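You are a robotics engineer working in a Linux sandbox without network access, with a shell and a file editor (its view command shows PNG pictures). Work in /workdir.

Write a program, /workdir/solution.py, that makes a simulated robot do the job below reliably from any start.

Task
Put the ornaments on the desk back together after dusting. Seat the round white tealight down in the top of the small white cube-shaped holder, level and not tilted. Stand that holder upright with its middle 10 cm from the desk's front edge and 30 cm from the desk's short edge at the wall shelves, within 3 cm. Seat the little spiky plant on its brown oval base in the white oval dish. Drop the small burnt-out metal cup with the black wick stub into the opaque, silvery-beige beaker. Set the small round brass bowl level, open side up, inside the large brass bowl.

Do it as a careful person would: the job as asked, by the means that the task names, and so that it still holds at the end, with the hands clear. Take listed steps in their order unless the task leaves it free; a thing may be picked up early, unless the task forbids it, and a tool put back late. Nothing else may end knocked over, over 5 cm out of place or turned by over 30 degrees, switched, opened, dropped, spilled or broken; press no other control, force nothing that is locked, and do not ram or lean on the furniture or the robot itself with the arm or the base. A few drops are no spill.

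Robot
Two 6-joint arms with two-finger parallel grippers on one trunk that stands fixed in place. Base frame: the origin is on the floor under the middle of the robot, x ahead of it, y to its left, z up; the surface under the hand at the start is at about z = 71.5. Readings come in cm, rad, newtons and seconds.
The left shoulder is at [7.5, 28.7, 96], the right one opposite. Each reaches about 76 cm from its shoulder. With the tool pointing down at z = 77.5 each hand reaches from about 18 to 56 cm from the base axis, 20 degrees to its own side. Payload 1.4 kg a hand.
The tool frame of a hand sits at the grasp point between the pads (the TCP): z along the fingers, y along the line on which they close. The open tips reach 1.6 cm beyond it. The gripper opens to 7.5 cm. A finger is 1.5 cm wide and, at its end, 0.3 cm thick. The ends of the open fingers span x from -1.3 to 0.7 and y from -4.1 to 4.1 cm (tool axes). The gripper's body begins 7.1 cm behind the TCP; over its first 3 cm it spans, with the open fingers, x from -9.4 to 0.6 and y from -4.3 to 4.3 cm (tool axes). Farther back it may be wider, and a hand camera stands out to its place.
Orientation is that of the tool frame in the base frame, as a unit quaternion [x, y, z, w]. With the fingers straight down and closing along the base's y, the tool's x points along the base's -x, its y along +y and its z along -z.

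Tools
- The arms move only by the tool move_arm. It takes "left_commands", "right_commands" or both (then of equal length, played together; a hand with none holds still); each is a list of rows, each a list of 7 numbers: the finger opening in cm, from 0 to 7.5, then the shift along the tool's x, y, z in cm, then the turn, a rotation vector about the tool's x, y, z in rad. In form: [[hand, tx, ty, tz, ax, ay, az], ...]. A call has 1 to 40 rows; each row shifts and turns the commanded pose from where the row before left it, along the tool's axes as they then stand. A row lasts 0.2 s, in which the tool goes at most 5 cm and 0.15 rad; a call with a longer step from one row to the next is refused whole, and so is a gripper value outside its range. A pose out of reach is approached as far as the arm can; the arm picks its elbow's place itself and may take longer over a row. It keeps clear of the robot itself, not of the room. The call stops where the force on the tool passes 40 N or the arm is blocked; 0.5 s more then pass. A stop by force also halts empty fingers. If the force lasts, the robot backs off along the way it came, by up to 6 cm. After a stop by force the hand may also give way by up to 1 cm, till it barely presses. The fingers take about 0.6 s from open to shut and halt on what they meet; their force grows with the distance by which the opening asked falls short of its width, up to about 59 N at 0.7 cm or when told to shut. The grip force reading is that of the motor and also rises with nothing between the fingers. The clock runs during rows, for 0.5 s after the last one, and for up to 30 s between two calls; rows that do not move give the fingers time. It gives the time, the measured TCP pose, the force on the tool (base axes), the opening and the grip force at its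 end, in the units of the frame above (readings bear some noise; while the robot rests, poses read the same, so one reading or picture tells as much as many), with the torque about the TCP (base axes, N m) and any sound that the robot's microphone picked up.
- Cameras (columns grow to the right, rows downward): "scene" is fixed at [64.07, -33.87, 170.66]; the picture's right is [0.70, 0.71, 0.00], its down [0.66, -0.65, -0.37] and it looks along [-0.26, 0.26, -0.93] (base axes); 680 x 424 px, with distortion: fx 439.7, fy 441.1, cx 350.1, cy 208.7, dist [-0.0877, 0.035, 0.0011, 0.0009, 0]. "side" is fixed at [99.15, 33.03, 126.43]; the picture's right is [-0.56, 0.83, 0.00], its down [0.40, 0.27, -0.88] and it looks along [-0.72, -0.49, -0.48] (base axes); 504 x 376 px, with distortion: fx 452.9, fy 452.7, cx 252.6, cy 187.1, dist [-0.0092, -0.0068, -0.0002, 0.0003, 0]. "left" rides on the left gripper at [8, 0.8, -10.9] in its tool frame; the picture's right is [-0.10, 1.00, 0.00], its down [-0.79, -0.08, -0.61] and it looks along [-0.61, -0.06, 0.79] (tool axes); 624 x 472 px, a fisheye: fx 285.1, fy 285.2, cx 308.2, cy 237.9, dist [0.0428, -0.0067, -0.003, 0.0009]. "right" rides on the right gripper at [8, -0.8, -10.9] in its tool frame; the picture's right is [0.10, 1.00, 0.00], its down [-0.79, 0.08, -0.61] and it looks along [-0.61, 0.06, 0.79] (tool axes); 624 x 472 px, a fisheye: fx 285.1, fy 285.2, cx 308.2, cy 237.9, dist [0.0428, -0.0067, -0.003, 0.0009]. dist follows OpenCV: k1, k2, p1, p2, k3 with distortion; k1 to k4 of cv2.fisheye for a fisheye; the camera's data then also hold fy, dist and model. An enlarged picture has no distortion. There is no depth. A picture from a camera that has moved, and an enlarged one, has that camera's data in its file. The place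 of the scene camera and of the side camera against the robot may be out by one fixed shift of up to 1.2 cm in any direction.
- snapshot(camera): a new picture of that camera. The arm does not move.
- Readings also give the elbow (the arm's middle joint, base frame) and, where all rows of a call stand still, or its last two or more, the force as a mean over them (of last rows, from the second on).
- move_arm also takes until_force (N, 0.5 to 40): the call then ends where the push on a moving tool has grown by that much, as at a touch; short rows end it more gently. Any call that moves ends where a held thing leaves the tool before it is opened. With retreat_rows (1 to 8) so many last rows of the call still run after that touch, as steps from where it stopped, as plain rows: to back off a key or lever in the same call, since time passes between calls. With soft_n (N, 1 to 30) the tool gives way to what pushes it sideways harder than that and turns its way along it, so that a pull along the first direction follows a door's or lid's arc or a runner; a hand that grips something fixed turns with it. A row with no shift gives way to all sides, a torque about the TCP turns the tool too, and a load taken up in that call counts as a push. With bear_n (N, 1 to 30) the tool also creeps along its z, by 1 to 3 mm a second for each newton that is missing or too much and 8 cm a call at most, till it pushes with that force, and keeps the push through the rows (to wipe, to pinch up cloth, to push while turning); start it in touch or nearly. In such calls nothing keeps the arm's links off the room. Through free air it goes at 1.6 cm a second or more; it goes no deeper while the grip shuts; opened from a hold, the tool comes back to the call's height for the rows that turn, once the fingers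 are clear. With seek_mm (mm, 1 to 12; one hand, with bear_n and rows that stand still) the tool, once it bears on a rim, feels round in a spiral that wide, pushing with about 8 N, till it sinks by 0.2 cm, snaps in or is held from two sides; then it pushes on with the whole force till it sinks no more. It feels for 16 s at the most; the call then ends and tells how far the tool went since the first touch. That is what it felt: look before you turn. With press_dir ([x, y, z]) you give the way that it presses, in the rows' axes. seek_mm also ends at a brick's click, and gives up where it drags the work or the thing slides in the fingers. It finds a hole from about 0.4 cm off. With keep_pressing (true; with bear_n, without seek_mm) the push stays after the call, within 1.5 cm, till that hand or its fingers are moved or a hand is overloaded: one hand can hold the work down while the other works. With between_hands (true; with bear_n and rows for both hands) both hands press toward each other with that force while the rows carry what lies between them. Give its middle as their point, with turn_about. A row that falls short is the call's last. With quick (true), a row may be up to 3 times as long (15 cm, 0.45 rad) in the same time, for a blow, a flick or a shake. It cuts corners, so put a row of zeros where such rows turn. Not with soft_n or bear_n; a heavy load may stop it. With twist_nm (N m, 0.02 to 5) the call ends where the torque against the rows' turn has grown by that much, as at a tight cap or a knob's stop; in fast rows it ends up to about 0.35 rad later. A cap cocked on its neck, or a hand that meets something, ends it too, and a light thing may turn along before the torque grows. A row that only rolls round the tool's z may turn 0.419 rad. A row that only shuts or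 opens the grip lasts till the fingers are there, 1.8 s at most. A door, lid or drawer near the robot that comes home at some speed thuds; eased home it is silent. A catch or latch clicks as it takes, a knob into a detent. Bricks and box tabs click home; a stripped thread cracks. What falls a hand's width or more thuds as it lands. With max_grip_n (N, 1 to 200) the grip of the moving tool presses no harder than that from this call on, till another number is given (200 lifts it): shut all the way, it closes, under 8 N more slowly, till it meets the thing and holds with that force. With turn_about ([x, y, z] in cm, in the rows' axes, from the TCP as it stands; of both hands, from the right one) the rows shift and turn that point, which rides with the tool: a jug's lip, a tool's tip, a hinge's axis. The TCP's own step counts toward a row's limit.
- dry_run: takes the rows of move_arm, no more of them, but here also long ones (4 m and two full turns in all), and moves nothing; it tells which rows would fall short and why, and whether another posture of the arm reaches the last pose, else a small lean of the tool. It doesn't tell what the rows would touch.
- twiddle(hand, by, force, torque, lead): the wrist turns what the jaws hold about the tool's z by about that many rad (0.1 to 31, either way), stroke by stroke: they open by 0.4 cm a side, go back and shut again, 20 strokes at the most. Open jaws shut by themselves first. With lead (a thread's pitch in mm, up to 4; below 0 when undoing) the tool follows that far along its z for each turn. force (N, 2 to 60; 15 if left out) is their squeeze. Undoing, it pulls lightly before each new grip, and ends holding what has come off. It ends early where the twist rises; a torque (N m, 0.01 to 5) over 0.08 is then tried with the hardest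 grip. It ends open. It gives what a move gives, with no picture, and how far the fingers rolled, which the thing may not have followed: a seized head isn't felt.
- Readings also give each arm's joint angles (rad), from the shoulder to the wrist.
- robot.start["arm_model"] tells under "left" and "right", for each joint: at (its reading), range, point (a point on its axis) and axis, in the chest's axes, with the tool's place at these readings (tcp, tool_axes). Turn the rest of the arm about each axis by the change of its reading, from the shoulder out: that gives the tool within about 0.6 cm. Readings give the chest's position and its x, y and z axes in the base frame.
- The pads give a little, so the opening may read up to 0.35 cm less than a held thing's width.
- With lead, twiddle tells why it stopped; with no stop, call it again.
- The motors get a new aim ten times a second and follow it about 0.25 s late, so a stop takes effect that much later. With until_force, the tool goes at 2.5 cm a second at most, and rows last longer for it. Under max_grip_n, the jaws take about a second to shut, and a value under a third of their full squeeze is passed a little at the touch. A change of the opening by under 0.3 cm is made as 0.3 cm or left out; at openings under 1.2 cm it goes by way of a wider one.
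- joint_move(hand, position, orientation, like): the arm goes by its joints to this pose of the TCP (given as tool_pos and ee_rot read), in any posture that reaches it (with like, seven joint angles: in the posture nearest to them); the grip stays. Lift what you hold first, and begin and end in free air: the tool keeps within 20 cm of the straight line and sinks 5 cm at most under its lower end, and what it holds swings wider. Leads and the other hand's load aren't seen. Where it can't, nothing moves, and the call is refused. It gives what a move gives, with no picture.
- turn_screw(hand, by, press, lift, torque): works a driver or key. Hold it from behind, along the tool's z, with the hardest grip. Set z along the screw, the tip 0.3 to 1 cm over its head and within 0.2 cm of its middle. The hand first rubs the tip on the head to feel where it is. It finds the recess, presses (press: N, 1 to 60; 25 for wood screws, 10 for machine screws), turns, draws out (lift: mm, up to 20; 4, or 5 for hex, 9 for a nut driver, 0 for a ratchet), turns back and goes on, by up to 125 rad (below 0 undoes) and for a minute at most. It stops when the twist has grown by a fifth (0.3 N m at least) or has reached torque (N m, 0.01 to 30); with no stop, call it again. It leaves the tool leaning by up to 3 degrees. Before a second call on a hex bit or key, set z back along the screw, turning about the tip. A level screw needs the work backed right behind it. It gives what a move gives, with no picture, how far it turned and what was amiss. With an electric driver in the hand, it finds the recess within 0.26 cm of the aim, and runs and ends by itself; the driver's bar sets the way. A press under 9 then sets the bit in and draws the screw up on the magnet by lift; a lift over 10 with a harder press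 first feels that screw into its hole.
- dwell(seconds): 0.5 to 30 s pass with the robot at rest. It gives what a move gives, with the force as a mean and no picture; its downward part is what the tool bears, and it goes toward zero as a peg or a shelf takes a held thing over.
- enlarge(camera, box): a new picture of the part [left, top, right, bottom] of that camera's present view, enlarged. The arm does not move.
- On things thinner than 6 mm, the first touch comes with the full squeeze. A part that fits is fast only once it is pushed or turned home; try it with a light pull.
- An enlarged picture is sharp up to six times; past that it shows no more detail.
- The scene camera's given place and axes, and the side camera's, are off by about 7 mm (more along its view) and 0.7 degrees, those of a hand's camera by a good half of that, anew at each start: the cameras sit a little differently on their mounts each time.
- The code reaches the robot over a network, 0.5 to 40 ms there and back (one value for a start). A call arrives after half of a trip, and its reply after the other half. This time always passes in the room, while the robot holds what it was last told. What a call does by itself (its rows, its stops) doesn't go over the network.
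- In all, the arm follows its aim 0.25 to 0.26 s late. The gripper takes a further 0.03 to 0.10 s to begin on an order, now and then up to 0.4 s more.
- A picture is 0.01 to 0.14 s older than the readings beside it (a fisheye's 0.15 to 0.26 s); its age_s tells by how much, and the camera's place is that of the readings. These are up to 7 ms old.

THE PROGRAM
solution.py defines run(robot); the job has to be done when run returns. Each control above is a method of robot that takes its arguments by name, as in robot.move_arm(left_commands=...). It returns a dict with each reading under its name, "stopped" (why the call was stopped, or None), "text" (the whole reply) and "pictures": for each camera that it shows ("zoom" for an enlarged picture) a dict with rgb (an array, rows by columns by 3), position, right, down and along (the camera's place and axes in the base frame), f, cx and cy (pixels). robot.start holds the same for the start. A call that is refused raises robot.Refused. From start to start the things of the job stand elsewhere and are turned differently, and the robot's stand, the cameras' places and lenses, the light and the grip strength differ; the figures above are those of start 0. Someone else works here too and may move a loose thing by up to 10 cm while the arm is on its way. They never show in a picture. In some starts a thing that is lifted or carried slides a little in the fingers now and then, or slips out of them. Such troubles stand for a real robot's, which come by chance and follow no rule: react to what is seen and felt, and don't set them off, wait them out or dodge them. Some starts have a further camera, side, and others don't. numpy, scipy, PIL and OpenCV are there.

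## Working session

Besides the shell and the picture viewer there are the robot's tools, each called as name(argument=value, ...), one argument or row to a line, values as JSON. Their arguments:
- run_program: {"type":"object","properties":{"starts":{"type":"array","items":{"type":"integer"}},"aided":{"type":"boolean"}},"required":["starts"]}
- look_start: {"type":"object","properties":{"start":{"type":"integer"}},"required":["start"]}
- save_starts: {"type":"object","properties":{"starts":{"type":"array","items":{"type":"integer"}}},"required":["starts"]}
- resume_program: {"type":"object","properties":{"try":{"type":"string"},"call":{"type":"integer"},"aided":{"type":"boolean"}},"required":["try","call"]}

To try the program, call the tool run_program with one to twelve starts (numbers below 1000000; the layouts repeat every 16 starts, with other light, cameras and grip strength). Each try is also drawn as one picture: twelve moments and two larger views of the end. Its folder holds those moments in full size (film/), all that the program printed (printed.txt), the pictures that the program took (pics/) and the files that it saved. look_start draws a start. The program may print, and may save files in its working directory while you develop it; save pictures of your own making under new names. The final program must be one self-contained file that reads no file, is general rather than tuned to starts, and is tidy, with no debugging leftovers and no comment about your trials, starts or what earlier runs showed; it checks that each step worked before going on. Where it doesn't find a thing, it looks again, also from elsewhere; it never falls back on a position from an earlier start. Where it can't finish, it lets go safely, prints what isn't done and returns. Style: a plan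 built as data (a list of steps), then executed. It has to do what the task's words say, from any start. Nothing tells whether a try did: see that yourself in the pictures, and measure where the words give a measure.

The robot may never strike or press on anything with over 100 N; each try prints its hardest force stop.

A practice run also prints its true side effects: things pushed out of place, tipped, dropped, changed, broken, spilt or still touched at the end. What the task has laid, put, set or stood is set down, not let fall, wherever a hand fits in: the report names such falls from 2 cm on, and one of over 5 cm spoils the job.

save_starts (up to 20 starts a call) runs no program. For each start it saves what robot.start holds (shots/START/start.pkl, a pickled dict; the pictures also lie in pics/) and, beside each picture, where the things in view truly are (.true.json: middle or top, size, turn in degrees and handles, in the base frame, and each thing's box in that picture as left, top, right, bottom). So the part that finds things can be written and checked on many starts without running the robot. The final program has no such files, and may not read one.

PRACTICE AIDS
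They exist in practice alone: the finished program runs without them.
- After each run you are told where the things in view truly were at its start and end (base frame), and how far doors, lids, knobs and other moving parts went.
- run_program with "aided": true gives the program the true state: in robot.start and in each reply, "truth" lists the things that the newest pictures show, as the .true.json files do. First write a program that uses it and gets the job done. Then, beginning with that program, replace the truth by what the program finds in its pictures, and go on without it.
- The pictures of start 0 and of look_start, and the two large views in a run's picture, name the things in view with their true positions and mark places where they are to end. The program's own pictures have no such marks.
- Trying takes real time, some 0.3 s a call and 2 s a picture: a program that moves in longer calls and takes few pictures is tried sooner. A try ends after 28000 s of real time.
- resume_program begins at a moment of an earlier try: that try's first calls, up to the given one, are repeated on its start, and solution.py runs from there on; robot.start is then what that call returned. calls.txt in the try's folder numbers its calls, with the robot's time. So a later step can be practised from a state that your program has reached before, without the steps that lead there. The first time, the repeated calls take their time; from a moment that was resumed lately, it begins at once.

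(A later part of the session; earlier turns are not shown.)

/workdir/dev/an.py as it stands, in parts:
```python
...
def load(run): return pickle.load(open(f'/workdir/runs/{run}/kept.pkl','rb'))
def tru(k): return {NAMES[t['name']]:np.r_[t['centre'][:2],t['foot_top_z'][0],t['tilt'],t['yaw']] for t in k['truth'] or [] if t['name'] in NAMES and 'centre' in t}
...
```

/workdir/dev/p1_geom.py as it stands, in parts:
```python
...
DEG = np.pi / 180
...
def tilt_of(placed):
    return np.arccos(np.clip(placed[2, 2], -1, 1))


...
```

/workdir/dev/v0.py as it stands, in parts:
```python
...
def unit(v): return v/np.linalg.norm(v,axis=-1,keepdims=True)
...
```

```bash
cd /workdir && cat dev/p4_arm.py dev/p5_map.py
```

```text
# ---------------------------------------------------------------- reach and room

SIDES = {"left": 1, "right": -1}
SHOULDER = np.array([6.0, 30.0, 96.0])            # of the left arm, on its first axis
WRIST = np.array([-4.3, 0.0, -16.7])              # where the last two axes cross, in the tool frame
UPPER_ARM, FOREARM, WRIST_LINK = 26.4, 25.2, 7.38
CLUTTER = ((30.5, 7.5), (40.0, 13.0), (50.0, 25.0))   # behind this depth, other things stand this high


def leaning(tilt=0.0, lean=0.0):
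    """Fingers down, tilted ahead within the plane of the pads and leant to the left."""
    return turn([lean, 0, 0]) @ turn([0, -tilt, 0]) @ np.diag([-1.0, 1.0, -1.0])


def from_shoulder(side, tools):
    return tools[..., :3, 3] + tools[..., :3, :3] @ WRIST - SHOULDER * [1, SIDES[side], 1]


def reach_margin(side, tools):
    """How far the joints stay from their limits at these tool poses; negative out of reach."""
    wrist, along = from_shoulder(side, tools), tools[..., :3, 2]
    out = unit(wrist * [1, 1, 0])
    pitch = np.arctan2((along * out).sum(-1), -along[..., 2])
    ahead = length(wrist[..., :2]) - 2.0 - WRIST_LINK * np.sin(pitch)
    height = wrist[..., 2] + WRIST_LINK * np.cos(pitch)
    span = np.hypot(ahead, height)
    bend = np.arccos(np.clip((span ** 2 - UPPER_ARM ** 2 - FOREARM ** 2) / (2 * UPPER_ARM * FOREARM), -1, 1))
    shoulder = np.arctan2(ahead, height) - np.arctan2(FOREARM * np.sin(bend), UPPER_ARM + FOREARM * np.cos(bend))
    wrist_pitch = np.pi - pitch - shoulder - bend - 0.24
    lean_axis = out * np.cos(pitch)[..., None] + UP * np.sin(pitch)[..., None]
    roll = np.arccos(np.clip(-(tools[..., :3, 0] * lean_axis).sum(-1), -1, 1))
    return np.min([(UPPER_ARM + FOREARM - 1 - span) / 15, 2.7 - bend, 1.536 - abs(wrist_pitch), 2.06 - roll], 0)


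def heading(side, tool):
    """The tool's yaw, counted from the arm's plane so that it turns the way the wrist can."""
    x, y, _ = from_shoulder(side, tool)
    plane = np.arctan2(y, x)
    return plane + wrap(np.arctan2(-tool[0, 1], tool[1, 1]) - plane)


def difference(a, b):
    return length(b[:3, 3] - a[:3, 3]), length(turn_vector(a[:3, :3].T @ b[:3, :3]))


def between(side, start, goal, step):
    """Tool poses along a straight line, at most step cm apart."""
    first, last = heading(side, start), heading(side, goal)
    bare = turn(-first * UP) @ start[:3, :3]
    rest = turn_vector(turn(-last * UP) @ goal[:3, :3] @ bare.T)
    count = int(max(difference(start, goal)[0] / step, (abs(last - first) + length(rest)) / min(0.12, 0.06 * step))) + 1
    share = np.arange(1, count + 1)[:, None] / count
    return pose(start[:3, 3] + share * (goal[:3, 3] - start[:3, 3]),
                turn((first + share * (last - first)) * UP) @ turn(share * rest) @ bare)


def way_out(tools):
    """The upward direction within the plane of the pads."""
    closing = tools[..., :3, 1]
    return unit(UP - closing * closing[..., 2:])


def pinch(tool):
    """The frame between the pads, with y along the closing line and z along the way out."""
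    closing, up = tool[:3, 1], way_out(tool)
    return pose(carry(tool, UP), np.c_[np.cross(closing, up), closing, up])


def clearance(points, places, factors=None):
    """The least distance of each set of points from the desk, what is on it, and the trunk.

    The distance from a thing named in factors counts that many times.
    """
    factors = factors or {}
    gaps = np.minimum(np.maximum(points[..., 0] - 13, abs(points[..., 1]) - 36),
                      (points[..., 2] - DESK_Z) * factors.get("desk", 1))
    depth = carry(inverse(places["desk"]), points)[..., 0] if "desk" in places else np.zeros(gaps.shape)
    for name, placed in places.items():
        if name != "desk":
            shape, own = SHAPES[name], carry(inverse(placed), points)
            near = length(own[..., :2]) < shape.radius + 8
            gaps[near] = np.minimum(gaps[near], shape.distance(own[near]) * factors.get(name, 1))
            depth[length(own[..., :2]) < shape.radius] = 0
    for begins, height in CLUTTER:
        gaps = np.minimum(gaps, np.maximum(begins - depth, points[..., 2] - DESK_Z - height) + 0.5)
    return gaps.min(-1)


# ---------------------------------------------------------------- an arm

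class Arm:
    """One arm with its hand and camera. Its readings are corrected by what the camera sees."""

    def __init__(self, robot, side):
        self.robot, self.side = robot, side
        self.read(robot.start)
        self.opening = WIDE_OPEN
        self.offset, self.twist = np.zeros(3), np.eye(3)      # from the readings to the map
        self.checked_at = None                                # the reading at the last correction
        self.mount = inverse(self.reading) @ Picture(robot.start["pictures"][side]).stated_pose
        self.stated_mount, self.seen_mounts = self.mount, []
        self.load = {}                                        # what it carries, in the tool frame

    def read(self, reply):
        rotation = Rotation.from_quat(reply[self.side + "_ee_rot"]).as_matrix()
        self.reading = pose(reply[self.side + "_tool_pos"], rotation)
        self.gap = reply[self.side + "_finger_gap"]

    @property
    def tool(self):
        return pose(self.reading[:3, 3] + self.offset, self.twist @ self.reading[:3, :3])

    @property
    def park_pose(self):
        sign = SIDES[self.side]
        return standing(18, 52 * sign, 102, 60 * DEG * sign) @ pose(rotation=leaning())

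    @property
    def parked(self):
        return difference(self.reading, self.park_pose)[0] < 6

    def correct(self, tool):
        self.offset = tool[:3, 3] - self.reading[:3, 3]
        self.twist = tool[:3, :3] @ self.reading[:3, :3].T
        self.checked_at = self.reading

    def doubt(self):
        """How far the hand may be from where it is believed to be."""
        if self.checked_at is None:
            shift, angle = 1.5, 3 * DEG
        else:
            distance, turned = difference(self.checked_at, self.reading)
            way = min(1.0, distance / 30 + turned)
            shift, angle = 0.2 + 0.6 * way, (0.6 + 2.4 * way) * DEG
        return spread_of(shift, min(shift, 1.0), angle, angle)

    def outside(self, places):
        return {name: placed for name, placed in places.items() if name not in self.load}

    def points(self):
        """Points of the hand and its load, in the tool frame."""
        loads = [carry(placed, SHAPES[name].points) for name, placed in self.load.items()]
        return np.vstack([hand_points(self.gap)] + loads)

    def send(self, rows, **options):
        """Play rows of six numbers; tells why the arm stopped early, if it did."""
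        for first in range(0, len(rows), 40):
            commands = [[float(self.opening), *map(float, row)] for row in rows[first:first + 40]]
            reply = self.robot.move_arm(**{self.side + "_commands": commands}, **options)
            self.read(reply)
            if reply["stopped"]:
                return reply["stopped"]
        return None

    def grip(self, opening, **options):
        self.opening = opening
        self.send(np.zeros((1, 6)), **options)

    def follow(self, corners, step, **options):
        """Go through tool poses on straight lines, pausing at each."""
        rows, here = [], self.tool
        for corner in corners:
            for there in between(self.side, here, corner, step):
                change = inverse(here) @ there
                rows.append(np.r_[change[:3, 3], turn_vector(change[:3, :3])])
                here = there
            rows.append(np.zeros(6))
        return self.send(rows, **options)

    def error(self, goal):
        """The shift that the load's foot, or else the TCP, lacks to a tool pose, and the angle."""
        point = next(iter(self.load.values()), np.eye(4))[:3, 3]
        return carry(goal, point) - carry(self.tool, point), difference(self.tool, goal)[1]

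    def is_at(self, goal, level, height, angle=3.5 * DEG):
        shift, off = self.error(goal)
        return length(shift[:2]) < level and abs(shift[2]) < height and off < angle

    def move(self, goal, level, height, stride=3.0):
        """Go to a pose nearby, adding to the command until the soft joints have followed.

        The hand goes down by at most stride at a time, so that it is set right on the way.
        """
        for _ in range(6 + int(length(self.error(goal)[0]) / stride)):
            if self.is_at(goal, level, height, 2.5 * DEG):
                break
            shift, angle = self.error(goal)
            left = shift * max(0, 1 - stride / max(-shift[2], 1e-6))
            aim = shifted(goal, -left) if angle > 2 * DEG else shifted(self.tool, shift - left)
            guard = {"until_force": 12} if shift[2] < -0.3 else {}
            stopped = self.follow([aim], 1.0, **guard)
            if stopped:
                return stopped
        return None

    def route(self, goal, places):
        """The corners of the lowest way to a pose that keeps clear of everything."""
        start, points, others = self.tool, self.points(), self.outside(places)
        best, found = -np.inf, None
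        for level in np.arange(min(start[2, 3], goal[2, 3]), 106, 1.5):
            up, over = (shifted(end, UP * max(0, level - end[2, 3])) for end in (start, goal))
            way = between(self.side, up, over, 2.0)
            room = clearance(carry(way, points), others).min() - (2.3 if self.load else 4.0)
            score = min(room, 0) + 20 * min(reach_margin(self.side, shifted(way, -self.offset)).min(), 0)
            if score > best:
                best, found = score, [up, over, goal]
        return found

    def travel(self, goal, places):
        stopped = self.follow(self.route(goal, places), 1.8 if self.load else 3.5)
        if stopped:
            raise Trouble(f"the {self.side} arm stopped on its way ({stopped})")

    def park(self, places):
        if not self.parked:
            self.twist = np.eye(3)
            self.travel(shifted(self.park_pose, self.offset), places)

    def vantage(self, point, places):
        """The cost of the best tool pose from which the camera looks down on a point, and that pose."""
        *shift, yaw, tilt = np.random.default_rng(0).uniform([-24, -22, 16, -110, -15], [14, 22, 30, 110, 25], (6000, 5)).T
        tools = pose(np.transpose(shift) + [*point[:2], DESK_Z],
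                     turn(np.outer(yaw * DEG, UP)) @ turn(np.outer(tilt * DEG, [0, -1, 0])) @ leaning())
        cameras = tools @ self.mount
        seen = carry(inverse(cameras), [point])[:, 0]
        across, down = seen[:, :2].T / np.maximum(seen[:, 2], 1e-6)
        slant = np.arccos(unit(cameras[:, :3, 3] - point) @ UP)
        costs = (np.maximum(slant / DEG - 12, 0) / 5 + length(seen) / 12 + abs(across) + abs(down + 0.45)
                 + length(tools[:, :3, 3] - self.tool[:3, 3]) / 40 + length(tools[:, :3, 1] - self.tool[:3, 1]) / 2)
        able = (reach_margin(self.side, shifted(tools, -self.offset)) > 0.12) & (abs(across) < 0.7) & (abs(down + 0.5) < 0.3)
        for index in np.flatnonzero(able)[np.argsort(costs[able])][:60]:
            if clearance(carry(tools[index], hand_points(WIDE_OPEN)), places) > 4:
                return costs[index], tools[index]
        return np.inf, None

    def photograph(self, box=None):
        if box is None:
            return Picture(self.robot.snapshot(camera=self.side)["pictures"][self.side])
        return Picture(self.robot.enlarge(camera=self.side, box=box)["pictures"]["zoom"])

    def without_hand(self, picture):
        body = np.r_[BODY_POINTS * [1, 1.3, 1], [[0, -3, -16], [0, 3, -16]]]
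        for points in (finger_points(self.gap, -1), finger_points(self.gap, 1), body):
            picture.cover(carry(inverse(self.mount), points))
        return picture

    def measure_mount(self, picture):
        """Find from the open fingers where the camera really sits on the hand."""
        freedom = spread_of(0.4, 0.5, 0.4 * DEG, 0.4 * DEG)
        fingers, backed, _ = View([picture], self.stated_mount).refined("fingers", {"fingers": np.eye(4)}, freedom, 1)
        self.seen_mounts.append((backed, inverse(fingers) @ self.stated_mount))
        backed, mount = max(self.seen_mounts, key=lambda seen: seen[0])
        if backed > 0.6:
            self.mount = mount

    def view(self):
        picture = self.photograph()
        if self.gap > WIDE_OPEN - 0.1:
            self.measure_mount(picture)
        return View([self.without_hand(picture)], self.tool @ self.mount)

    def enlarge(self, view, point, half=105):
        whole = view.pictures[0]
        height, width = whole.free.shape
        column, row = np.clip(view.pixels(whole, point), half, [width - half, height - half]).astype(int).tolist()
        view.add(self.without_hand(self.photograph([column - half, row - half, column + half, row + half])))
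# ---------------------------------------------------------------- the map

FOUND = 0.5                                       # support that a thing needs to count as found
DOUBTFUL = 0.3                                    # support under which it is looked for nearby
GONE = 0.18                                       # support under which it is surely not there
PLAY_IN_GRIP = np.array([0.0, 0.04, 0.25, 2 * DEG, 4 * DEG, 1.5 * DEG])


class Map:
    """Where the desk and the things are, kept up to date from the cameras."""

    def __init__(self, robot):
        self.robot = robot
        self.cameras = [camera for camera in ("scene", "side") if camera in robot.start["pictures"]]
        self.places = {}
        self.contents = {}                        # things seen from close by in their containers, in those frames
        self.last_seen = {}

    def riders(self, name):
        return [content for content in self.contents if CONTAINERS[content] == name]

    def put(self, name, placed):
        """Note a thing's place, turned as little as its looks allow; what it holds goes with it."""
        options = placed @ likenesses(name)
        placed = options[(options[:, :3, 0] @ self.last_seen.get(name, placed)[:3, 0]).argmax()]
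        self.places[name] = self.last_seen[name] = placed
        for rider in self.riders(name):
            self.places[rider] = self.last_seen[rider] = placed @ self.contents[rider]

    def remembered(self, name):
        return [upright(self.last_seen[name])] if name in self.last_seen else []

    def is_home(self, name):
        return name in CONTAINERS and name in self.places and container_of(name, self.places) == CONTAINERS[name]

    def fixed_view(self):
        """The whole picture of the first fixed camera that shows the desk, and enlargements of the work area."""
        for camera in self.cameras:
            whole = Picture(self.robot.snapshot(camera=camera)["pictures"][camera])
            view = View([whole], whole.stated_pose)
            desk = self.places["desk"] if "desk" in self.places else find_desk(view)
            if desk is not None:
                break
        else:
            raise Trouble("the desk's corner is not seen")
        self.places["desk"], self.cameras = desk, [camera]
        area = view.pixels(whole, carry(desk, list(product(np.arange(-3, 42, 3), np.arange(-92, 4, 3), [0, 8]))))
        area, size = area[whole.shows(area)], np.array(whole.free.shape[::-1])
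        low, span, tile = area.min(0), np.ptp(area, axis=0), size * 0.35
        counts = np.ceil(span / (tile - 12)).astype(int)
        for index in product(*map(range, counts)):
            corner = np.clip(low + (np.array(index) + 0.5) * span / counts - tile / 2, 0, size - tile)
            if ((area > corner + 8) & (area < corner + tile - 8)).all(1).sum() > 5:
                box = np.r_[corner, corner + tile].astype(int).tolist()
                view.add(Picture(self.robot.enlarge(camera=camera, box=box)["pictures"]["zoom"]))
        return view

    def survey(self):
        """Find every thing anew with the fixed camera. Small things in containers do not show to it."""
        view = self.fixed_view()
        overhead, desk = Overhead(view, 8), desk_colour(view, self.places)
        self.places = {"desk": self.places["desk"]}
        for name in SEARCH_ORDER:
            others = {other: placed for other, placed in self.places.items() if other != name}
            allowed = [None, CONTAINERS.get(name)] if SHAPES[name].radius > 3 and name not in self.places else [None]
            guesses = [guess for guess in overhead.guesses(name, desk) + self.remembered(name)
                       if container_of(name, {**others, name: guess}) in allowed]
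            placed, score = find_thing(view, name, others, guesses)
            note("survey", name, score, placed)  # DEV
            if score > (FOUND + 0.2 if name in self.places else FOUND):
                self.contents.pop(name, None)
                self.put(name, placed)
        keep("survey", view, self.places)  # DEV

    def find_near(self, view, name, middle, reach=13, least=FOUND):
        """Look for a thing around a point in a hand's view."""
        x, y = middle[:2]
        reach += SHAPES[name].radius
        others = {other: placed for other, placed in self.places.items() if other not in [name, *self.riders(name)]}
        overhead = Overhead(view, 8, (x - 2 * reach, x + 2 * reach, y - 2 * reach, y + 2 * reach))
        guesses = overhead.guesses(name, desk_colour(view, others)) + self.remembered(name)
        guesses += [placed for other, placed in others.items() if fits_in(name, other)]
        placed, score = find_thing(view, name, others, [guess for guess in guesses
                                                        if length(guess[:2, 3] - middle[:2]) < reach])
        note("find_near", name, score, placed)  # DEV
        if score > least:
            self.put(name, placed)
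            self.contents.pop(name, None)
            if self.is_home(name):
                self.contents[name] = inverse(self.places[CONTAINERS[name]]) @ self.places[name]
        return score > least

    def carry_along(self, arm, view):
        for name, held in arm.load.items():
            self.places[name] = self.last_seen[name] = view.camera @ inverse(arm.mount) @ held

    def watch_load(self, arm, view):
        """Measure how far the carried thing has slid down or swung between the pads."""
        self.carry_along(arm, view)
        name, *riders = arm.load
        into = inverse(pinch(view.camera @ inverse(arm.mount)))
        places = {other: into @ placed for other, placed in self.places.items()}
        whole, hinge, results = View(view.pictures[:1], into @ view.camera), np.zeros(3), []
        for slide in (0.0, 0.5, 1.0):
            start = {other: shifted(placed, -slide * UP * (other in arm.load)) for other, placed in places.items()}
            placed, backed, shown = whole.refined(name, start, PLAY_IN_GRIP, 0.4, hinge)
            results.append((backed * (shown > 0.1) - 0.04 * (slide > 0), placed))
        backed, places[name] = max(results, key=lambda result: result[0])
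        if backed > DOUBTFUL:
            if len(view.pictures) > 1:
                View(view.pictures, whole.camera).fit(places, {name: PLAY_IN_GRIP / 2}, hinge=hinge)
            arm.load[name] = arm.mount @ inverse(whole.camera) @ places[name]
            arm.load.update({rider: arm.load[name] @ self.contents[rider] for rider in riders})
            self.carry_along(arm, view)
        note("load", name, [result[0] for result in results], arm.load[name])  # DEV

    def supports(self, view, names, places):
        """The support of each thing that is well in view, and the mean over all."""
        seen = {name: view.support(name, places) for name in names}
        weights = [shown for _, shown in seen.values()]
        mean = np.dot([backed for backed, _ in seen.values()], weights) / max(sum(weights), 0.5)
        return {name: backed for name, (backed, shown) in seen.items() if shown > 0.3}, mean

    def locate_hand(self, arm, view):
        """Find the camera's pose from the things in view; tells the support of each."""
        names = [name for name in arm.outside(self.places) if name not in self.contents]
        slack = {name: freedom_of(name, 0.15) for name in names}
        pivot, results = arm.tool[:3, 3], []
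        for widths in ((), (1.0, 0.3), (2.0, 0.6, 0.2), (3.0, 1.0, 0.3)):
            trial = View(view.pictures[:1], view.camera)
            for width in widths:
                self.carry_along(arm, trial)
                lines = [line for name in names for line in trial.lines(name, self.places)]
                change = trial.search(lines, self.places, arm.doubt() * width, pivot, max(width, 0.3))
                trial.camera = nudged(trial.camera, -change, pivot)
            self.carry_along(arm, trial)
            places = dict(self.places)
            trial.fit(places, slack, arm.doubt(), pivot)
            supports, mean = self.supports(trial, names, places)
            results.append((mean, trial.camera, supports))
            if widths and max(result[0] for result in results) > 0.55:
                break
        mean, view.camera, supports = max(results, key=lambda result: result[0])
        note("locate", [round(result[0], 2) for result in results], {name[:5]: round(value, 2) for name, value in supports.items()})  # DEV
        if mean < 0.35:
            raise Trouble(f"the {arm.side} hand's view does not match the map")
        self.carry_along(arm, view)
        return supports

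    def check(self, view, name, backed, needed):
        """Look for a thing nearby if it does not show at its place; tells whether it was moved."""
        was = self.places[name]
        if backed > DOUBTFUL or name == "desk":
            return False
        if self.find_near(view, name, was[:3, 3]):
            return difference(was, self.places[name])[0] > 1.5
        if needed and backed < GONE:
            raise Trouble(f"the {name} is not where it was")
        return False

    def look(self, arm, focus=None, enlarged=False):
        """Correct the hand's pose, its load's and that of the thing in focus. Gives the view and what was moved."""
        view = arm.view()
        supports = self.locate_hand(arm, view)
        arm.correct(view.camera @ inverse(arm.mount))
        if focus in supports.keys() - {"desk"}:
            placed, supports[focus], _ = view.refined(focus, self.places, freedom_of(focus, 0.4))
            if supports[focus] > DOUBTFUL:
                self.put(focus, placed)
        moved = [name for name, backed in supports.items() if self.check(view, name, backed, name == focus)]
        if enlarged:
            arm.enlarge(view, carry(self.places[focus], UP * SHAPES[focus].height))
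            places = dict(self.places)
            slack = {name: freedom_of(name, 0.15) for name in [*supports, focus]}
            view.fit(places, slack, spread_of(0.2, 0.2, 0.5 * DEG, 0.5 * DEG), arm.tool[:3, 3])
            self.put(focus, places[focus])
            arm.correct(view.camera @ inverse(arm.mount))
        if arm.load:
            self.watch_load(arm, view)
        keep("look", view, self.places, arm)  # DEV
        return view, moved
```

```bash
cd /workdir && cat dev/p6_job.py dev/harness.py
```

```text
# ---------------------------------------------------------------- the plan

def grips(on_thing, on_pad, tilts, yaw=0.0, lean=0.0):
    """Tool poses in a thing's frame that bring a point between the pads onto a point of the thing."""
    return [pose(on_thing, turn(yaw * DEG * UP) @ leaning(tilt * DEG, lean * DEG)) @ pose(-np.array(on_pad))
            for tilt in tilts]


@dataclass
class Step:
    """Take a thing and put it into a container, or on a spot of the desk."""
    text: str
    thing: str
    target: str
    grips: list
    width: float                                  # of the thing between the pads
    opening: float                                # of the fingers while they close in
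    squeeze: float                                # in N
    aim: float                                    # how near the thing is brought to its seat
    limits: tuple                                 # done within this level distance, height and tilt
    spot: tuple = None                            # on the desk, from its corner
    narrow: bool = False                          # the fingers stay above the container's rim
    leeway: float = 0                             # the seat lies this far off the middle, for the outer finger


PLAN = [
    Step("seat the tealight in its holder", "tealight", "holder",
         grips((0, 0, 0.65), (0.1, 0, 1.6), (0, 8, 16, 24, 32, 40)),
         width=3.75, opening=5.8, squeeze=14, aim=0.13, limits=(0.7, 0.5, 9 * DEG), narrow=True),
    Step("stand the holder 10 cm from the front edge and 30 cm from the short edge", "holder", "desk",
         grips((0, 0, 4.8), (-0.6, 0, 0), (0, 10, 20, 30)),
         width=5.15, opening=7.2, squeeze=22, aim=0.3, limits=(2.2, 0.8, 6 * DEG), spot=(10, -30, 0)),
    Step("seat the plant in the oval dish", "plant", "dish",
         grips((-0.1, 0, 4.2), (-0.1, 0, 0.4), (-15, -8, 0), yaw=180)
         + grips((-0.1, 0, 4.2), (-0.4, 0, 0.4), (30, 38)),
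         width=5.7, opening=7.5, squeeze=28, aim=0.3, limits=(3.5, 1.2, 15 * DEG)),
    Step("drop the burnt-out cup into the beaker", "burnt-out cup", "beaker",
         grips((0, 0, 0.5), (0.1, 0, 1.6), (0, 8, 16, 24, 32, 40)),
         width=3.75, opening=5.8, squeeze=7, aim=0.4, limits=(3.7, 5.0, np.pi), narrow=True),
    Step("set the small bowl in the large bowl", "small bowl", "large bowl",
         grips((0, -7.05, 4.2), (-0.1, 0, 1.3), (8, 16, 24), lean=20)
         + grips((0, 7.05, 4.2), (-0.1, 0, 1.3), (8, 16, 24), lean=-20),
         width=0.4, opening=3.0, squeeze=50, aim=0.25, limits=(1.6, 1.0, 6 * DEG), leeway=0.4),
]
TRIES = 3                                         # for a step, and one more for each step that is done
MOST_TRIES = 25
BOTH_REACH = np.array([36.0, 0.0, DESK_Z])        # a place that either hand reaches with ease


def anchor(step, places):
    """The middle of the place where a step's thing is to stand."""
    if step.target == "desk":
        return places["desk"] @ pose(step.spot)
    return seated_in(step.target, places[step.target])


def seats(step):
    """Poses about the anchor in which the thing may be let go."""
    if step.target == "desk":
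        shifts = 1.4 * np.array([(0, 0, 0), (1, 0, 0), (-1, 0, 0), (0, 1, 0), (0, -1, 0)])
        return np.vstack([shifted(turns(np.arange(0, 360, 15) * DEG), shift) for shift in shifts])
    if SHAPES[step.target].symmetry == np.pi:
        return turns(np.array([0, 180, -8, 8, 172, 188]) * DEG)
    return turns(np.arange(0, 360, 7.5) * DEG)


def letting_go(step, places, seat, held):
    """The tool poses at which the thing is let go over these seats."""
    middle = anchor(step, places)
    tools = middle @ seat @ inverse(held)
    if not step.narrow:
        return shifted(tools, step.leeway * unit((middle[:3, 3] - tools[..., :3, 3]) * [1, 1, 0]))
    rim = places[step.target][2, 3] + SHAPES[step.target].height
    tips = carry(tools, hand_points(step.width))[..., 2].min(-1)
    return shifted(tools, np.maximum(rim + 0.1 - tips, 0)[..., None] * UP)


def misplacement(step, places):
    """How far a thing is from its seat: level distance, height and tilt."""
    off = inverse(anchor(step, places)) @ places[step.thing]
    return length(off[:2, 3]), abs(off[2, 3]), tilt_of(off)


def aside(step, places, near):
    """The move of a step's thing to a free spot of the desk, near a point."""
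    spots = np.array(list(product(np.arange(8.0, 27), np.arange(-85.0, -7), [0])))
    points = carry(places["desk"], spots)
    gaps = np.full(len(spots), 4.0 + SHAPES[step.thing].radius)
    for name, placed in places.items():
        if name not in ("desk", step.thing) and not stands_in(name, step.thing, places):
            gaps = np.minimum(gaps, SHAPES[name].beyond([np.max(SHAPES[name].wall, 0)], carry(inverse(placed), points)))
    spot = spots[np.argmax(10 * gaps - length(points - near))]
    return replace(step, target="desk", spot=spot, aim=0.6, limits=(4.0, 0.8, 6 * DEG), narrow=False, leeway=0)


def holds(arm, step):
    return abs(arm.gap - step.width) < 0.8 and arm.gap > 0.12


# ---------------------------------------------------------------- doing it

class Job:
    def __init__(self, robot):
        self.arms = [Arm(robot, side) for side in SIDES]
        self.map = Map(robot)
        self.tried = Counter()                    # how often each step, and each grip of it, was tried
        self.taken_from = None

    @property
    def places(self):
        return self.map.places

    def park(self, but=None):
        for arm in self.arms:
            if arm is not but:
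                arm.park(self.places)

    def done(self, step):
        if step.thing not in self.places or (step.target != "desk" and step.thing not in self.map.contents):
            return False
        return all(np.less_equal(misplacement(step, self.places), step.limits))

    def next_step(self):
        """The first step that is not done and may still be tried, by a fresh look at the whole desk."""
        self.park()
        self.map.survey()
        waiting = [step for step in PLAN if not self.done(step)]
        return next((step for step in waiting if self.tried[step.text] < TRIES + len(PLAN) - len(waiting)), None)

    # ---- choosing

    def rate(self, arm, tools, points, places, close_to, least=0.3):
        """A score for each tool pose by its room and its reach; very low where either is lacking."""
        reach = np.minimum(*(reach_margin(arm.side, shifted(tools, lift * UP - arm.offset)) for lift in (0, 9)))
        scores, able = np.full(len(tools), -100.0), reach > 0.03
        if able.any():
            factors = {**dict.fromkeys(close_to, 4), "desk": 6}
            room = np.min([clearance(carry(shifted(tools[able], way_out(tools[able]) * lift), points), places, factors)
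                           for lift in (0, 2, 4.5)], 0)
            scores[able] = np.where(room > least, 3 * np.tanh(room / 2) + 3 * np.tanh(reach[able] / 0.17), -50)
        return scores

    def rate_seats(self, arm, step, held, least=0.3):
        """A score for each seat, for a thing held like this."""
        others = {name: placed for name, placed in self.places.items()
                  if name not in [step.thing, *self.map.riders(step.thing)]}
        options = seats(step)
        tools = shifted(letting_go(step, self.places, options, held), 0.6 * UP * step.narrow)
        scores = self.rate(arm, tools, hand_points(step.width + 1.0), others, [step.target], least)
        if step.target == "desk":
            scores[clearance(carry(anchor(step, self.places) @ options, SHAPES[step.thing].points + UP), others) < 0.3] = -50
        elif SHAPES[step.target].power > 2:
            along, across = (tools[:, :3, 1] @ self.places[step.target][:3, :2]).T
            scores += 1.5 * abs(along * across)   # a square leaves most play along its diagonals
        return scores - 1.2 * length(options[:, :2, 3]) - 1e-4 * np.arange(len(scores))

    def choose_grip(self, step):
        """The arm, the grip's number and its pose on the thing that suit both taking and placing best."""
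        best, found = -5.0, None
        others = {name: placed for name, placed in self.places.items() if name not in self.map.riders(step.thing)}
        close_to = [step.thing, container_of(step.thing, self.places)]
        for arm, (index, grip) in product(self.arms, enumerate(step.grips)):
            options = likenesses(step.thing) @ grip
            taking = self.rate(arm, self.places[step.thing] @ options, hand_points(step.opening), others, close_to)
            if taking.max() < -5:
                continue
            both = taking.max(), self.rate_seats(arm, step, inverse(grip)).max()
            slant = np.arcsin(abs(grip[2, 0]))
            score = min(both) + 0.3 * sum(both) - 2.5 * slant - 0.5 * self.tried[step.text, arm.side, index]
            if score > best:
                best, found = score, (arm, index, options[taking.argmax()])
        note("grip", found and found[0].side, found and found[1], best)  # DEV
        return found

    # ---- moving by sight

    def hover(self, arm, tool, least):
        """The lowest pose above a tool pose at which hand and load are well clear."""
        tools = shifted(np.tile(tool, (16, 1, 1)), np.outer(least + np.arange(16.0), UP))
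        clear = clearance(carry(tools, arm.points()), arm.outside(self.places)) > (2.3 if arm.load else 4.0)
        return tools[clear.argmax() if clear.any() else 0]

    def look(self, arm, step, focus, enlarged=False):
        if arm.load and not holds(arm, step):
            raise Trouble(f"the {step.thing} has left the hand")
        _, moved = self.map.look(arm, focus, enlarged)
        return moved

    def close_in(self, arm, step, focus, goal, level, height, stride=3.0):
        """Move to goal(), which follows what is seen, until the hand is seen to be there."""
        enlarged = min(level, height) < 0.25 and focus != "desk" and SHAPES[focus].radius < 4
        for _ in range(5):
            stopped = arm.move(goal(), 0.7 * level, 0.7 * height, stride)
            for name in self.look(arm, step, focus, enlarged):
                raise Moved(f"the {name} was moved")
            note("close_in", stopped, arm.error(goal())[0], arm.error(goal())[1] / DEG)  # DEV
            if arm.is_at(goal(), level, height):
                return
        if not arm.is_at(goal(), 2 * level, 2 * height, 6 * DEG):
            raise Trouble(f"the hand stays {length(arm.error(goal())[0]):.1f} cm from its aim")

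    def come_over(self, arm, step, focus, tool, height):
        arm.travel(self.hover(arm, tool, height), self.places)
        for name in self.look(arm, step, focus):
            raise Moved(f"the {name} was moved")

    def look_down(self, point):
        """A hand's view of a point from above, with an enlargement; None if no hand gets there."""
        cost, tool, arm = min(((*arm.vantage(point, self.places), arm) for arm in self.arms), key=lambda way: way[0])
        if tool is None:
            return None
        self.park(but=arm)
        arm.grip(WIDE_OPEN)
        arm.travel(tool, self.places)
        view, _ = self.map.look(arm)
        arm.enlarge(view, point)
        keep("down", view, self.places, arm)  # DEV
        return view

    def search(self, name):
        """Look for a thing from above: where it was last seen, in the containers and all over the desk."""
        last = self.map.last_seen[name][:3, 3] if name in self.map.last_seen else BOTH_REACH
        points = [np.r_[last[:2], DESK_Z], *carry(self.places["desk"], list(product((8, 26), range(-8, -90, -20), [0])))]
        points += [seated_in(other, placed)[:3, 3] for other, placed in self.places.items() if fits_in(name, other)]
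        for point in sorted(points, key=lambda point: length((point - last)[:2])):
            view = self.look_down(point)
            if view and self.map.find_near(view, name, point, least=FOUND + 0.07):
                return
        self.tried[name] += 1
        raise Trouble(f"the {name} is not found")

    # ---- taking and placing

    def reach_for(self, step):
        """Bring the open fingers around the thing; tells of which arm."""
        choice = self.choose_grip(step)
        if choice is None:
            raise Trouble(f"no hand has room and reach for the {step.thing}")
        arm, index, grip = choice
        self.tried[step.text, arm.side, index] += 1
        self.park(but=arm)
        arm.grip(WIDE_OPEN)

        def grasp(back=0.0):
            tool = self.places[step.thing] @ grip
            return shifted(tool, back * way_out(tool))

        self.come_over(arm, step, step.thing, grasp(4.5), 4)
        arm.opening = step.opening
        self.close_in(arm, step, step.thing, lambda: grasp(4.0), 0.6, 1.0, 9.0)
        self.close_in(arm, step, step.thing, grasp, 0.3, 0.2 if SHAPES[step.thing].height < 2 else 0.3)
        return arm

    def take(self, step):
        """Pick the thing up; tells with which arm."""
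        self.map.contents.pop(step.thing, None)
        arm = despite_moves(self.reach_for, step)
        arm.grip(0, max_grip_n=step.squeeze)
        if not holds(arm, step):
            raise Trouble(f"the fingers close to {arm.gap:.1f} cm, which is not the {step.thing}")
        self.look(arm, step, step.thing, SHAPES[step.thing].height < 2)
        self.taken_from = self.places[step.thing][:3, 3]
        arm.load = {name: inverse(arm.tool) @ self.places[name] for name in [step.thing, *self.map.riders(step.thing)]}
        arm.follow([shifted(arm.tool, 3 * UP)], 0.6)
        self.look(arm, step, None)
        return arm

    def lower(self, arm, step):
        """Carry the thing over its seat and bring it down."""
        scores = self.rate_seats(arm, step, arm.load[step.thing], least=-1.2)
        if scores.max() < -5:
            raise Trouble(f"there is no room or reach to place the {step.thing}")
        seat = seats(step)[scores.argmax()]

        def goal(lift=0.0):
            return shifted(letting_go(step, self.places, seat, arm.load[step.thing]), lift * UP)

        self.come_over(arm, step, step.target, goal(), 3)
        self.close_in(arm, step, step.target, lambda: goal(1.6), step.aim, 0.5)
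        if step.narrow:
            self.close_in(arm, step, step.target, goal, 1.5 * step.aim, 0.15, 0.5)
            return
        for _ in range(3):
            stopped = arm.follow([goal(-0.5)], 0.4, until_force=10)
            self.look(arm, step, step.target)
            note("set_down", stopped, goal()[:3, 3] - arm.tool[:3, 3])  # DEV
            if arm.error(goal())[0][2] > -0.35:
                return
        if arm.error(goal())[0][2] < -1.2:
            raise Trouble(f"the {step.thing} does not come down")

    def place(self, arm, step):
        despite_moves(self.lower, arm, step)
        fall = anchor(step, self.places)[2, 3] - self.places[step.thing][2, 3]
        self.map.put(step.thing, shifted(self.places[step.thing], fall * UP))
        self.let_go(arm, step)

    def let_go(self, arm, step):
        """Open the fingers and take the hand up and away."""
        arm.grip(max(arm.opening, min(WIDE_OPEN, step.width + 1.2)))
        arm.load = {}
        out = shifted(arm.tool, 3.5 * way_out(arm.tool))
        arm.follow([out, self.hover(arm, out, 2)], 1.0)

    def inspect(self, step):
        """Look from above at how the thing, and what it holds, has come to rest."""
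        point = anchor(step, self.places)[:3, 3]
        view = self.look_down(point)
        for name in [step.thing, *self.map.riders(step.thing)]:
            if not (view and self.map.find_near(view, name, point, reach=3)):
                self.map.contents.pop(name, None)
                raise Trouble(f"the {name} is not seen at its place")
        note("inspect", misplacement(step, self.places))  # DEV
        if not self.done(step):
            raise Trouble(f"the {step.thing} does not sit right")

    def move_thing(self, step):
        self.place(self.take(step), step)
        self.inspect(step)

    def do(self, step):
        self.tried[step.text] += 1
        for name in (step.target, step.thing):
            if name not in self.places or (self.map.is_home(name) and name not in self.map.contents):
                if self.tried[name] > 1:
                    raise Trouble(f"the {name} is still missing")
                self.search(name)
        if not self.done(step):
            if self.choose_grip(step) is None:
                self.move_thing(aside(step, self.places, BOTH_REACH))
            self.move_thing(step)

    # ---- when a step has failed

    def put_down(self, arm, step):
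        """Set what the hand holds back on the desk, by sight or else by touch."""
        try:
            despite_moves(self.lower, arm, aside(step, self.places, self.taken_from))
        except Trouble:
            if holds(arm, step):
                foot = (arm.tool @ arm.load[step.thing])[2, 3]
                arm.follow([shifted(arm.tool, (DESK_Z - 0.5 - foot) * UP)], 0.5, until_force=8)

    def recover(self, step):
        for arm in self.arms:
            if arm.load:
                arm.send(np.zeros((3, 6)))
                if holds(arm, step):
                    self.put_down(arm, step)
                for name, held in arm.load.items():
                    self.places[name] = self.map.last_seen[name] = upright(arm.tool @ held)
                    self.map.contents.pop(name, None)
            if not arm.parked:
                self.let_go(arm, step)


def despite_moves(action, *arguments):
    """Do an action, beginning it again if things are moved meanwhile."""
    for _ in range(3):
        try:
            return action(*arguments)
        except Moved as moved:
            note("MOVED", moved)  # DEV
            continue
    return action(*arguments)


def run(robot):
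    job, step = Job(robot), PLAN[0]
    for _ in range(MOST_TRIES):
        try:
            step = job.next_step()
            if step is None:
                break
            job.do(step)
        except (Trouble, robot.Refused) as trouble:
            print(f"Setback: {str(trouble)[:90]}")
            note("TROUBLE", trouble)  # DEV
            job.recover(step)
    left = [step.text for step in PLAN if not job.done(step)]
    print("Not done: " + "; ".join(left) if left else "All done.")


# ---- DEV harness
import pickle, time, traceback
np.set_printoptions(precision=2, suppress=True, linewidth=200)
_LOG = open("log.txt", "w"); _KEPT = []; _STATE = {"n": 0, "t": 0, "truth": None, "pic": 0}
def _fmt(v):
    if isinstance(v, np.ndarray) and v.shape == (4, 4): return f"{v[:3,3]} yaw {yaw_of(v)/DEG:.0f} tilt {tilt_of(v)/DEG:.1f}"
    if isinstance(v, (float, np.floating)): return f"{v:.2f}"
    if isinstance(v, (list, tuple)): return "[" + " ".join(map(_fmt, v)) + "]"
    if isinstance(v, dict): return "{" + " ".join(f"{k}:{_fmt(x)}" for k, x in v.items()) + "}"
    return str(v)
def note(*a): print(f"#{_STATE['n']} {_STATE['t']:.0f}s", *map(_fmt, a), file=_LOG, flush=True)
def keep(tag, view, places, arm=None):
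    _KEPT.append(dict(tag=tag, n=_STATE["n"], camera=view.camera.copy(), places={k: v.copy() for k, v in places.items()}, truth=_STATE["truth"],
        pics=[p.data for p in view.pictures], arm=arm and dict(side=arm.side, gap=arm.gap, tool=arm.tool, reading=arm.reading, mount=arm.mount, load=dict(arm.load))))
    if arm: note("drift", arm.offset, turn_vector(arm.twist) / DEG, "tool", arm.tool[:3, 3])
_init = Picture.__init__
def _init2(self, data):
    _init(self, data); self.data = {k: v for k, v in data.items() if k != "rgb"}
Picture.__init__ = _init2
class _Spy:
    def __init__(s, robot): s._r = robot; s.start = robot.start; s.Refused = robot.Refused
    def __getattr__(s, name):
        def call(**k):
            r = getattr(s._r, name)(**k); _STATE["n"] += 1; _STATE["t"] = r.get("t", _STATE["t"])
            for p in r.get("pictures", {}).values(): p["call"] = _STATE["n"]; _STATE["pic"] += 1; p["index"] = _STATE["pic"]
            if name == "snapshot" and r.get("truth"): _STATE["truth"] = r["truth"]
            if name == "move_arm":
                h = "left" if "left_commands" in k else "right"; rows = np.array(k[h + "_commands"])
                print(f"   m{_STATE['n']} {h[0]} n={len(rows)} g={rows[0,0]:.1f} d={rows[:,1:4].sum(0)} pos={r[h+'_tool_pos']} F={r[h+'_force']} gap={r[h+'_finger_gap']} gf={r[h+'_finger_force']}",
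                      r["stopped"] or "", [x for x in r if "sound" in x and r[x]] and str([r[x] for x in r if "sound" in x]) or "", file=_LOG, flush=True)
            return r
        return call
_run = run
def run(robot):
    t0 = time.time()
    try: _run(_Spy(robot))
    except Exception: note(traceback.format_exc()); print(traceback.format_exc()[-400:])
    finally:
        pickle.dump(_KEPT, open("kept.pkl", "wb")); note("real", time.time() - t0, "cpu", time.process_time())
```

```bash
cd /workdir && ls runs | tail -12 && cat sm.py lg.sh && grep -h "force on the tool changed" runs/009_start*/log.txt | grep "^   m" | cut -c1-150 | head -70
```

```text
008_start1
008_start12
008_start5
008_start8
009_start1
009_start13
009_start14
009_start15
009_start16
009_start18
009_start5
009_start8
import sys,glob,re,os
sys.path.insert(0,'/workdir/dev')
from an import *
# one line per run: inspections, final truth, troubles
for d in sorted(glob.glob(f'runs/{sys.argv[1]}_start*'),key=lambda d:int(d.split('start')[1])):
    L=open(d+'/log.txt').read().splitlines(); out=[]
    for i,l in enumerate(L):
        if ' inspect ' in l:
            f=[x for x in L[max(0,i-2):i] if 'find_near' in x]; m=re.findall(r'[\d.]+',l.split('inspect')[1])
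            out.append('/'.join(re.search(r' (\d\.\d\d) ',x).group(1)[1:] for x in f)+f"({float(m[0]):.1f},{float(m[1]):.1f},{float(m[2])/DEG:.0f})")
    T={}
    for k in load(os.path.basename(d)): T.update(tru(k))
    print(d[9:].ljust(8),' '.join(out),'| tilt',[int(T[n][3]) for n in ('tealight','holder','plant','burnt-out cup','small bowl') if n in T],L[-1].split('s ',1)[-1])
    for l in L:
        if 'TROUBLE' in l or 'MOVED' in l or 'Error' in l: print('     ',l[:150])
#!/bin/bash
# lg.sh run pattern before after
grep -v "survey\|drift" runs/$1/log.txt | sed -E 's/ gf=.*  *$//; s/ yaw -?[0-9]+//' | grep -B${3:-10} -A${4:-0} -- "$2" | cut -c1-${5:-150}
   m13 l n=11 g=5.8 d=[ 6.37 -0.35  6.41] pos=[59.04, -3.95, 87.13] F=[-3.4, 2.0, -0.6] gap=5.8 gf=0.1 stopped in row 2 (left hand): the force on the 
   m15 l n=10 g=5.8 d=[ 6.31 -0.31  6.32] pos=[59.04, -3.87, 86.74] F=[-3.9, 2.4, -0.8] gap=5.8 gf=0.1 stopped in row 2 (left hand): the force on the 
   m17 l n=10 g=5.8 d=[ 6.02 -0.27  6.04] pos=[58.87, -3.86, 86.02] F=[-4.3, 1.7, -0.7] gap=5.8 gf=0.2 stopped in row 1 (left hand): the force on the 
   m19 l n=9 g=5.8 d=[ 5.41 -0.22  5.6 ] pos=[58.98, -3.88, 85.83] F=[-2.9, 1.7, 0.2] gap=5.8 gf=0.1 stopped in row 2 (left hand): the force on the to
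   m21 l n=9 g=5.8 d=[ 5.42 -0.15  5.37] pos=[58.93, -3.89, 85.12] F=[1.5, -0.9, -1.7] gap=5.8 gf=0.0 stopped in row 1 (left hand): the force on the t
   m42 l n=8 g=5.8 d=[2.61 0.44 6.28] pos=[59.0, 5.21, 84.91] F=[-0.1, 0.4, 0.0] gap=5.8 gf=0.0 stopped in row 2 (left hand): the force on the tool ch
   m44 l n=8 g=5.8 d=[2.59 0.31 6.46] pos=[59.23, 5.27, 83.59] F=[3.3, -0.6, -2.5] gap=5.8 gf=0.1 stopped in row 3 (left hand): the force on the tool 
   m46 l n=7 g=5.8 d=[1.82 0.33 5.32] pos=[59.39, 5.27, 83.61] F=[-2.6, 0.7, 0.2] gap=5.8 gf=0.0 stopped in row 2 (left hand): the force on the tool c
   m155 l n=5 g=0.0 d=[-0.62 -1.05  2.95] pos=[54.51, 21.92, 78.82] F=[-3.8, 1.8, -1.0] gap=5.53 gf=29.7 stopped in row 3 (left hand): the force on th
   m157 l n=3 g=0.0 d=[-0.32 -0.15  0.39] pos=[54.44, 21.94, 78.59] F=[-1.4, 0.5, -1.0] gap=5.53 gf=29.6 stopped in row 2 (left hand): the force on th
   m162 l n=6 g=0.0 d=[-0.36 -0.1   1.88] pos=[54.61, 21.66, 78.11] F=[-0.4, 0.0, -0.5] gap=5.53 gf=29.3 stopped in row 3 (left hand): the force on th
   m166 l n=5 g=0.0 d=[-0.24 -0.75  1.03] pos=[54.78, 21.74, 76.82] F=[-4.8, 1.3, -0.6] gap=5.53 gf=28.7 stopped in row 3 (left hand): the force on th
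   m94 l n=6 g=0.0 d=[-0.22  0.07  1.83] pos=[44.49, 8.7, 78.29] F=[5.6, -3.4, 0.6] gap=5.17 gf=21.0 stopped in row 6 (left hand): the force on the to
   m120 l n=10 g=7.5 d=[-1.68 -0.18  8.63] pos=[31.96, 32.53, 84.31] F=[0.7, -1.3, 0.5] gap=7.48 gf=0.1 stopped in row 7 (left hand): the force on the
   m140 l n=6 g=0.0 d=[ 1.14 -0.    1.36] pos=[55.48, 14.48, 76.45] F=[2.6, -0.8, 0.8] gap=5.55 gf=25.3 stopped in row 6 (left hand): the force on the
   m82 l n=9 g=0.0 d=[ 0.75 -0.04  1.05] pos=[38.56, 10.68, 75.59] F=[-0.5, 0.5, -0.6] gap=4.98 gf=20.3 stopped in row 5 (left hand): the force on the
   m84 l n=6 g=0.0 d=[ 0.57 -0.22  0.97] pos=[38.64, 10.7, 75.31] F=[-0.2, -0.7, 0.0] gap=4.98 gf=19.6 stopped in row 6 (left hand): the force on the 
   m135 l n=6 g=0.0 d=[-0.34 -0.21  1.94] pos=[50.59, 12.44, 76.86] F=[0.5, 0.1, -0.7] gap=5.57 gf=24.1 stopped in row 3 (left hand): the force on the
   m137 l n=5 g=0.0 d=[-0.48 -0.85  0.91] pos=[50.66, 12.62, 76.73] F=[2.9, -0.3, -0.7] gap=5.57 gf=24.7 stopped in row 3 (left hand): the force on th
   m93 l n=7 g=0.0 d=[-0.13 -0.02  2.17] pos=[44.27, 15.52, 76.0] F=[2.6, -1.7, 1.0] gap=5.02 gf=20.5 stopped in row 7 (left hand): the force on the t
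```

```bash
cd /workdir && cat dev/an.py && cat > dev/an4.py <<'EOF'
import sys,glob,os
sys.path.insert(0,'/workdir/dev')
from an import *
# final offset of the small bowl in the large one, along the direction away from the hand
for d in sorted(sum([glob.glob(f'runs/{b}_start*') for b in sys.argv[1:]],[])):
    K=load(os.path.basename(d)); T={}; last=None
    for k in K:
        T.update(tru(k))
        if k['arm'] and 'small bowl' in k['arm']['load']: last=k; Tl=dict(T)
    if last is None: continue
    away=unit((last['places']['large bowl'][:3,3]-last['arm']['tool'][:3,3])*[1,1,0])[:2]; side=np.array([-away[1],away[0]])
    off=np.array(T['small bowl'][0][:2])-np.array(T['large bowl'][0][:2])
    offl=np.array(Tl['small bowl'][0][:2])-np.array(Tl['large bowl'][0][:2])
    est=(last['places']['small bowl'][:2,3]-last['places']['large bowl'][:2,3])
    print(d[5:].ljust(12),'end',np.round([off@away,off@side],2),'held true',np.round([offl@away,offl@side],2),'tilt',Tl['small bowl'][3],'z',np.round(Tl['small bowl'][0][2],2),'est',np.round([est@away,est@side],2), round(tilt_of(last['places']['small bowl'])/DEG,1))
EOF
python dev/an4.py 008 009 2>&1 | tail -20
```

```text
from common import *
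HALF={'tealight':.85,'burnt-out cup':.75,'holder':3.0,'small bowl':2.67,'large bowl':3.75,'beaker':4.75,'dish':2.75,'plant':5.75}
def load(run): return pickle.load(open(f'/workdir/runs/{run}/kept.pkl','rb'))
def tru(k): return {NAMES[t['name']]:np.r_[t['centre'][:2],t['foot_top_z'][0],t['tilt'],t['yaw']] for t in k['truth'] or [] if t['name'] in NAMES and 'centre' in t}
def view_of(run,k,mask=True):
    files=sorted(glob.glob(f'/workdir/runs/{run}/pics/*.png')); files=[f for f in files if not os.path.basename(f).startswith('000')]
    pics=[]
    for d in k['pics']:
        p=Picture({**d,'rgb':cv2.imread(files[d['index']-1])[...,::-1].copy()})
        if k['arm'] and mask:
            a=Arm.__new__(Arm); a.gap=k['arm']['gap']; a.mount=k['arm']['mount']; a.without_hand(p)
        pics.append(p)
    v=View(pics[:1],k['camera'].copy())
    for p in pics[1:]: v.add(p)
    return v
def crop(v,places,point,i=-1,half=150,size=520,names=None):
    p=v.pictures[i]; k=size/(2*half); u=(v.pixels(p,point)*k).astype(int); h=size//2; H,W=(np.array(p.free.shape)*k).astype(int); u=np.clip(u,[0,0],[W,H])
    return cv2.copyMakeBorder(draw(v,places,p,k,names),h,h,h,h,0)[u[1]:u[1]+size,u[0]:u[0]+size]
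if __name__=='__main__':
    run=sys.argv[1]; K=load(run); T0=tru(K[0]); off=np.mean([K[0]['places'][n][:2,3]-T0[n][:2] for n in T0 if n in K[0]['places']],0)
    for k in K:
        a=k['arm']
        if a and a['load']:
            n=list(a['load'])[0]; T=tru(k); e=a['tool']@a['load'][n]; c=CONTAINERS.get(n)
            if n not in T: continue
            o=k['places'][c][:2,3]-T[c][:2] if c in T else off
            print(k['n'],n[:6],'err',np.r_[e[:2,3]-o,e[2,3]]-T[n][:3],'tilt',round(tilt_of(e)/DEG,1),T[n][3],'held',a['load'][n][:3,3],'read-true z',round(a['reading'][2,3]-T[n][2],2),len(k['pics']))
Traceback (most recent call last):
  File "/workdir/dev/an4.py", line 12, in <module>
    off=np.array(T['small bowl'][0][:2])-np.array(T['large bowl'][0][:2])
                 ~~~~~~~~~~~~~~~~~~^^^^
IndexError: invalid index to scalar variable.
```

```bash
cd /workdir && sed -i "s/\['small bowl'\]\[0\]\[:2\]/['small bowl'][:2]/g; s/\['large bowl'\]\[0\]\[:2\]/['large bowl'][:2]/g; s/Tl\['small bowl'\]\[0\]\[2\]/Tl['small bowl'][2]/" dev/an4.py && python dev/an4.py 008 009 2>&1 | tail -20
```

```text
008_start12  end [0.44 0.46] held true [0.44 0.46] tilt 0.0 z 71.9 est [0.25 0.36] 0.3
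008_start5   end [1.56 0.09] held true [1.28 0.24] tilt 11.0 z 70.8 est [0.68 0.56] 3.3
008_start8   end [-22.13  -5.98] held true [-22.12  -6.18] tilt 3.0 z 72.3 est [-22.21  -5.9 ] 3.9
009_start1   end [1.2  0.08] held true [0.99 0.15] tilt 1.0 z 71.8 est [0.92 0.15] 1.2
009_start13  end [1.2  0.31] held true [1.1  0.31] tilt 1.0 z 71.7 est [1.03 0.37] 1.5
009_start14  end [ 0.5  -0.04] held true [0.56 0.04] tilt 1.0 z 71.8 est [ 0.71 -0.13] 1.1
009_start15  end [0.8  0.05] held true [0.8  0.05] tilt 1.0 z 71.7 est [0.81 0.09] 0.6
009_start16  end [1.07 0.27] held true [0.94 0.33] tilt 1.0 z 71.7 est [0.89 0.22] 1.2
009_start18  end [1.15 0.35] held true [1.05 0.33] tilt 1.0 z 71.8 est [0.94 0.2 ] 1.1
009_start5   end [0.28 0.04] held true [0.26 0.18] tilt 3.0 z 71.6 est [ 0.57 -0.07] 0.6
009_start8   end [ 0.8  -0.08] held true [ 0.7  -0.07] tilt 0.0 z 71.9 est [ 0.67 -0.03] 0.7
```

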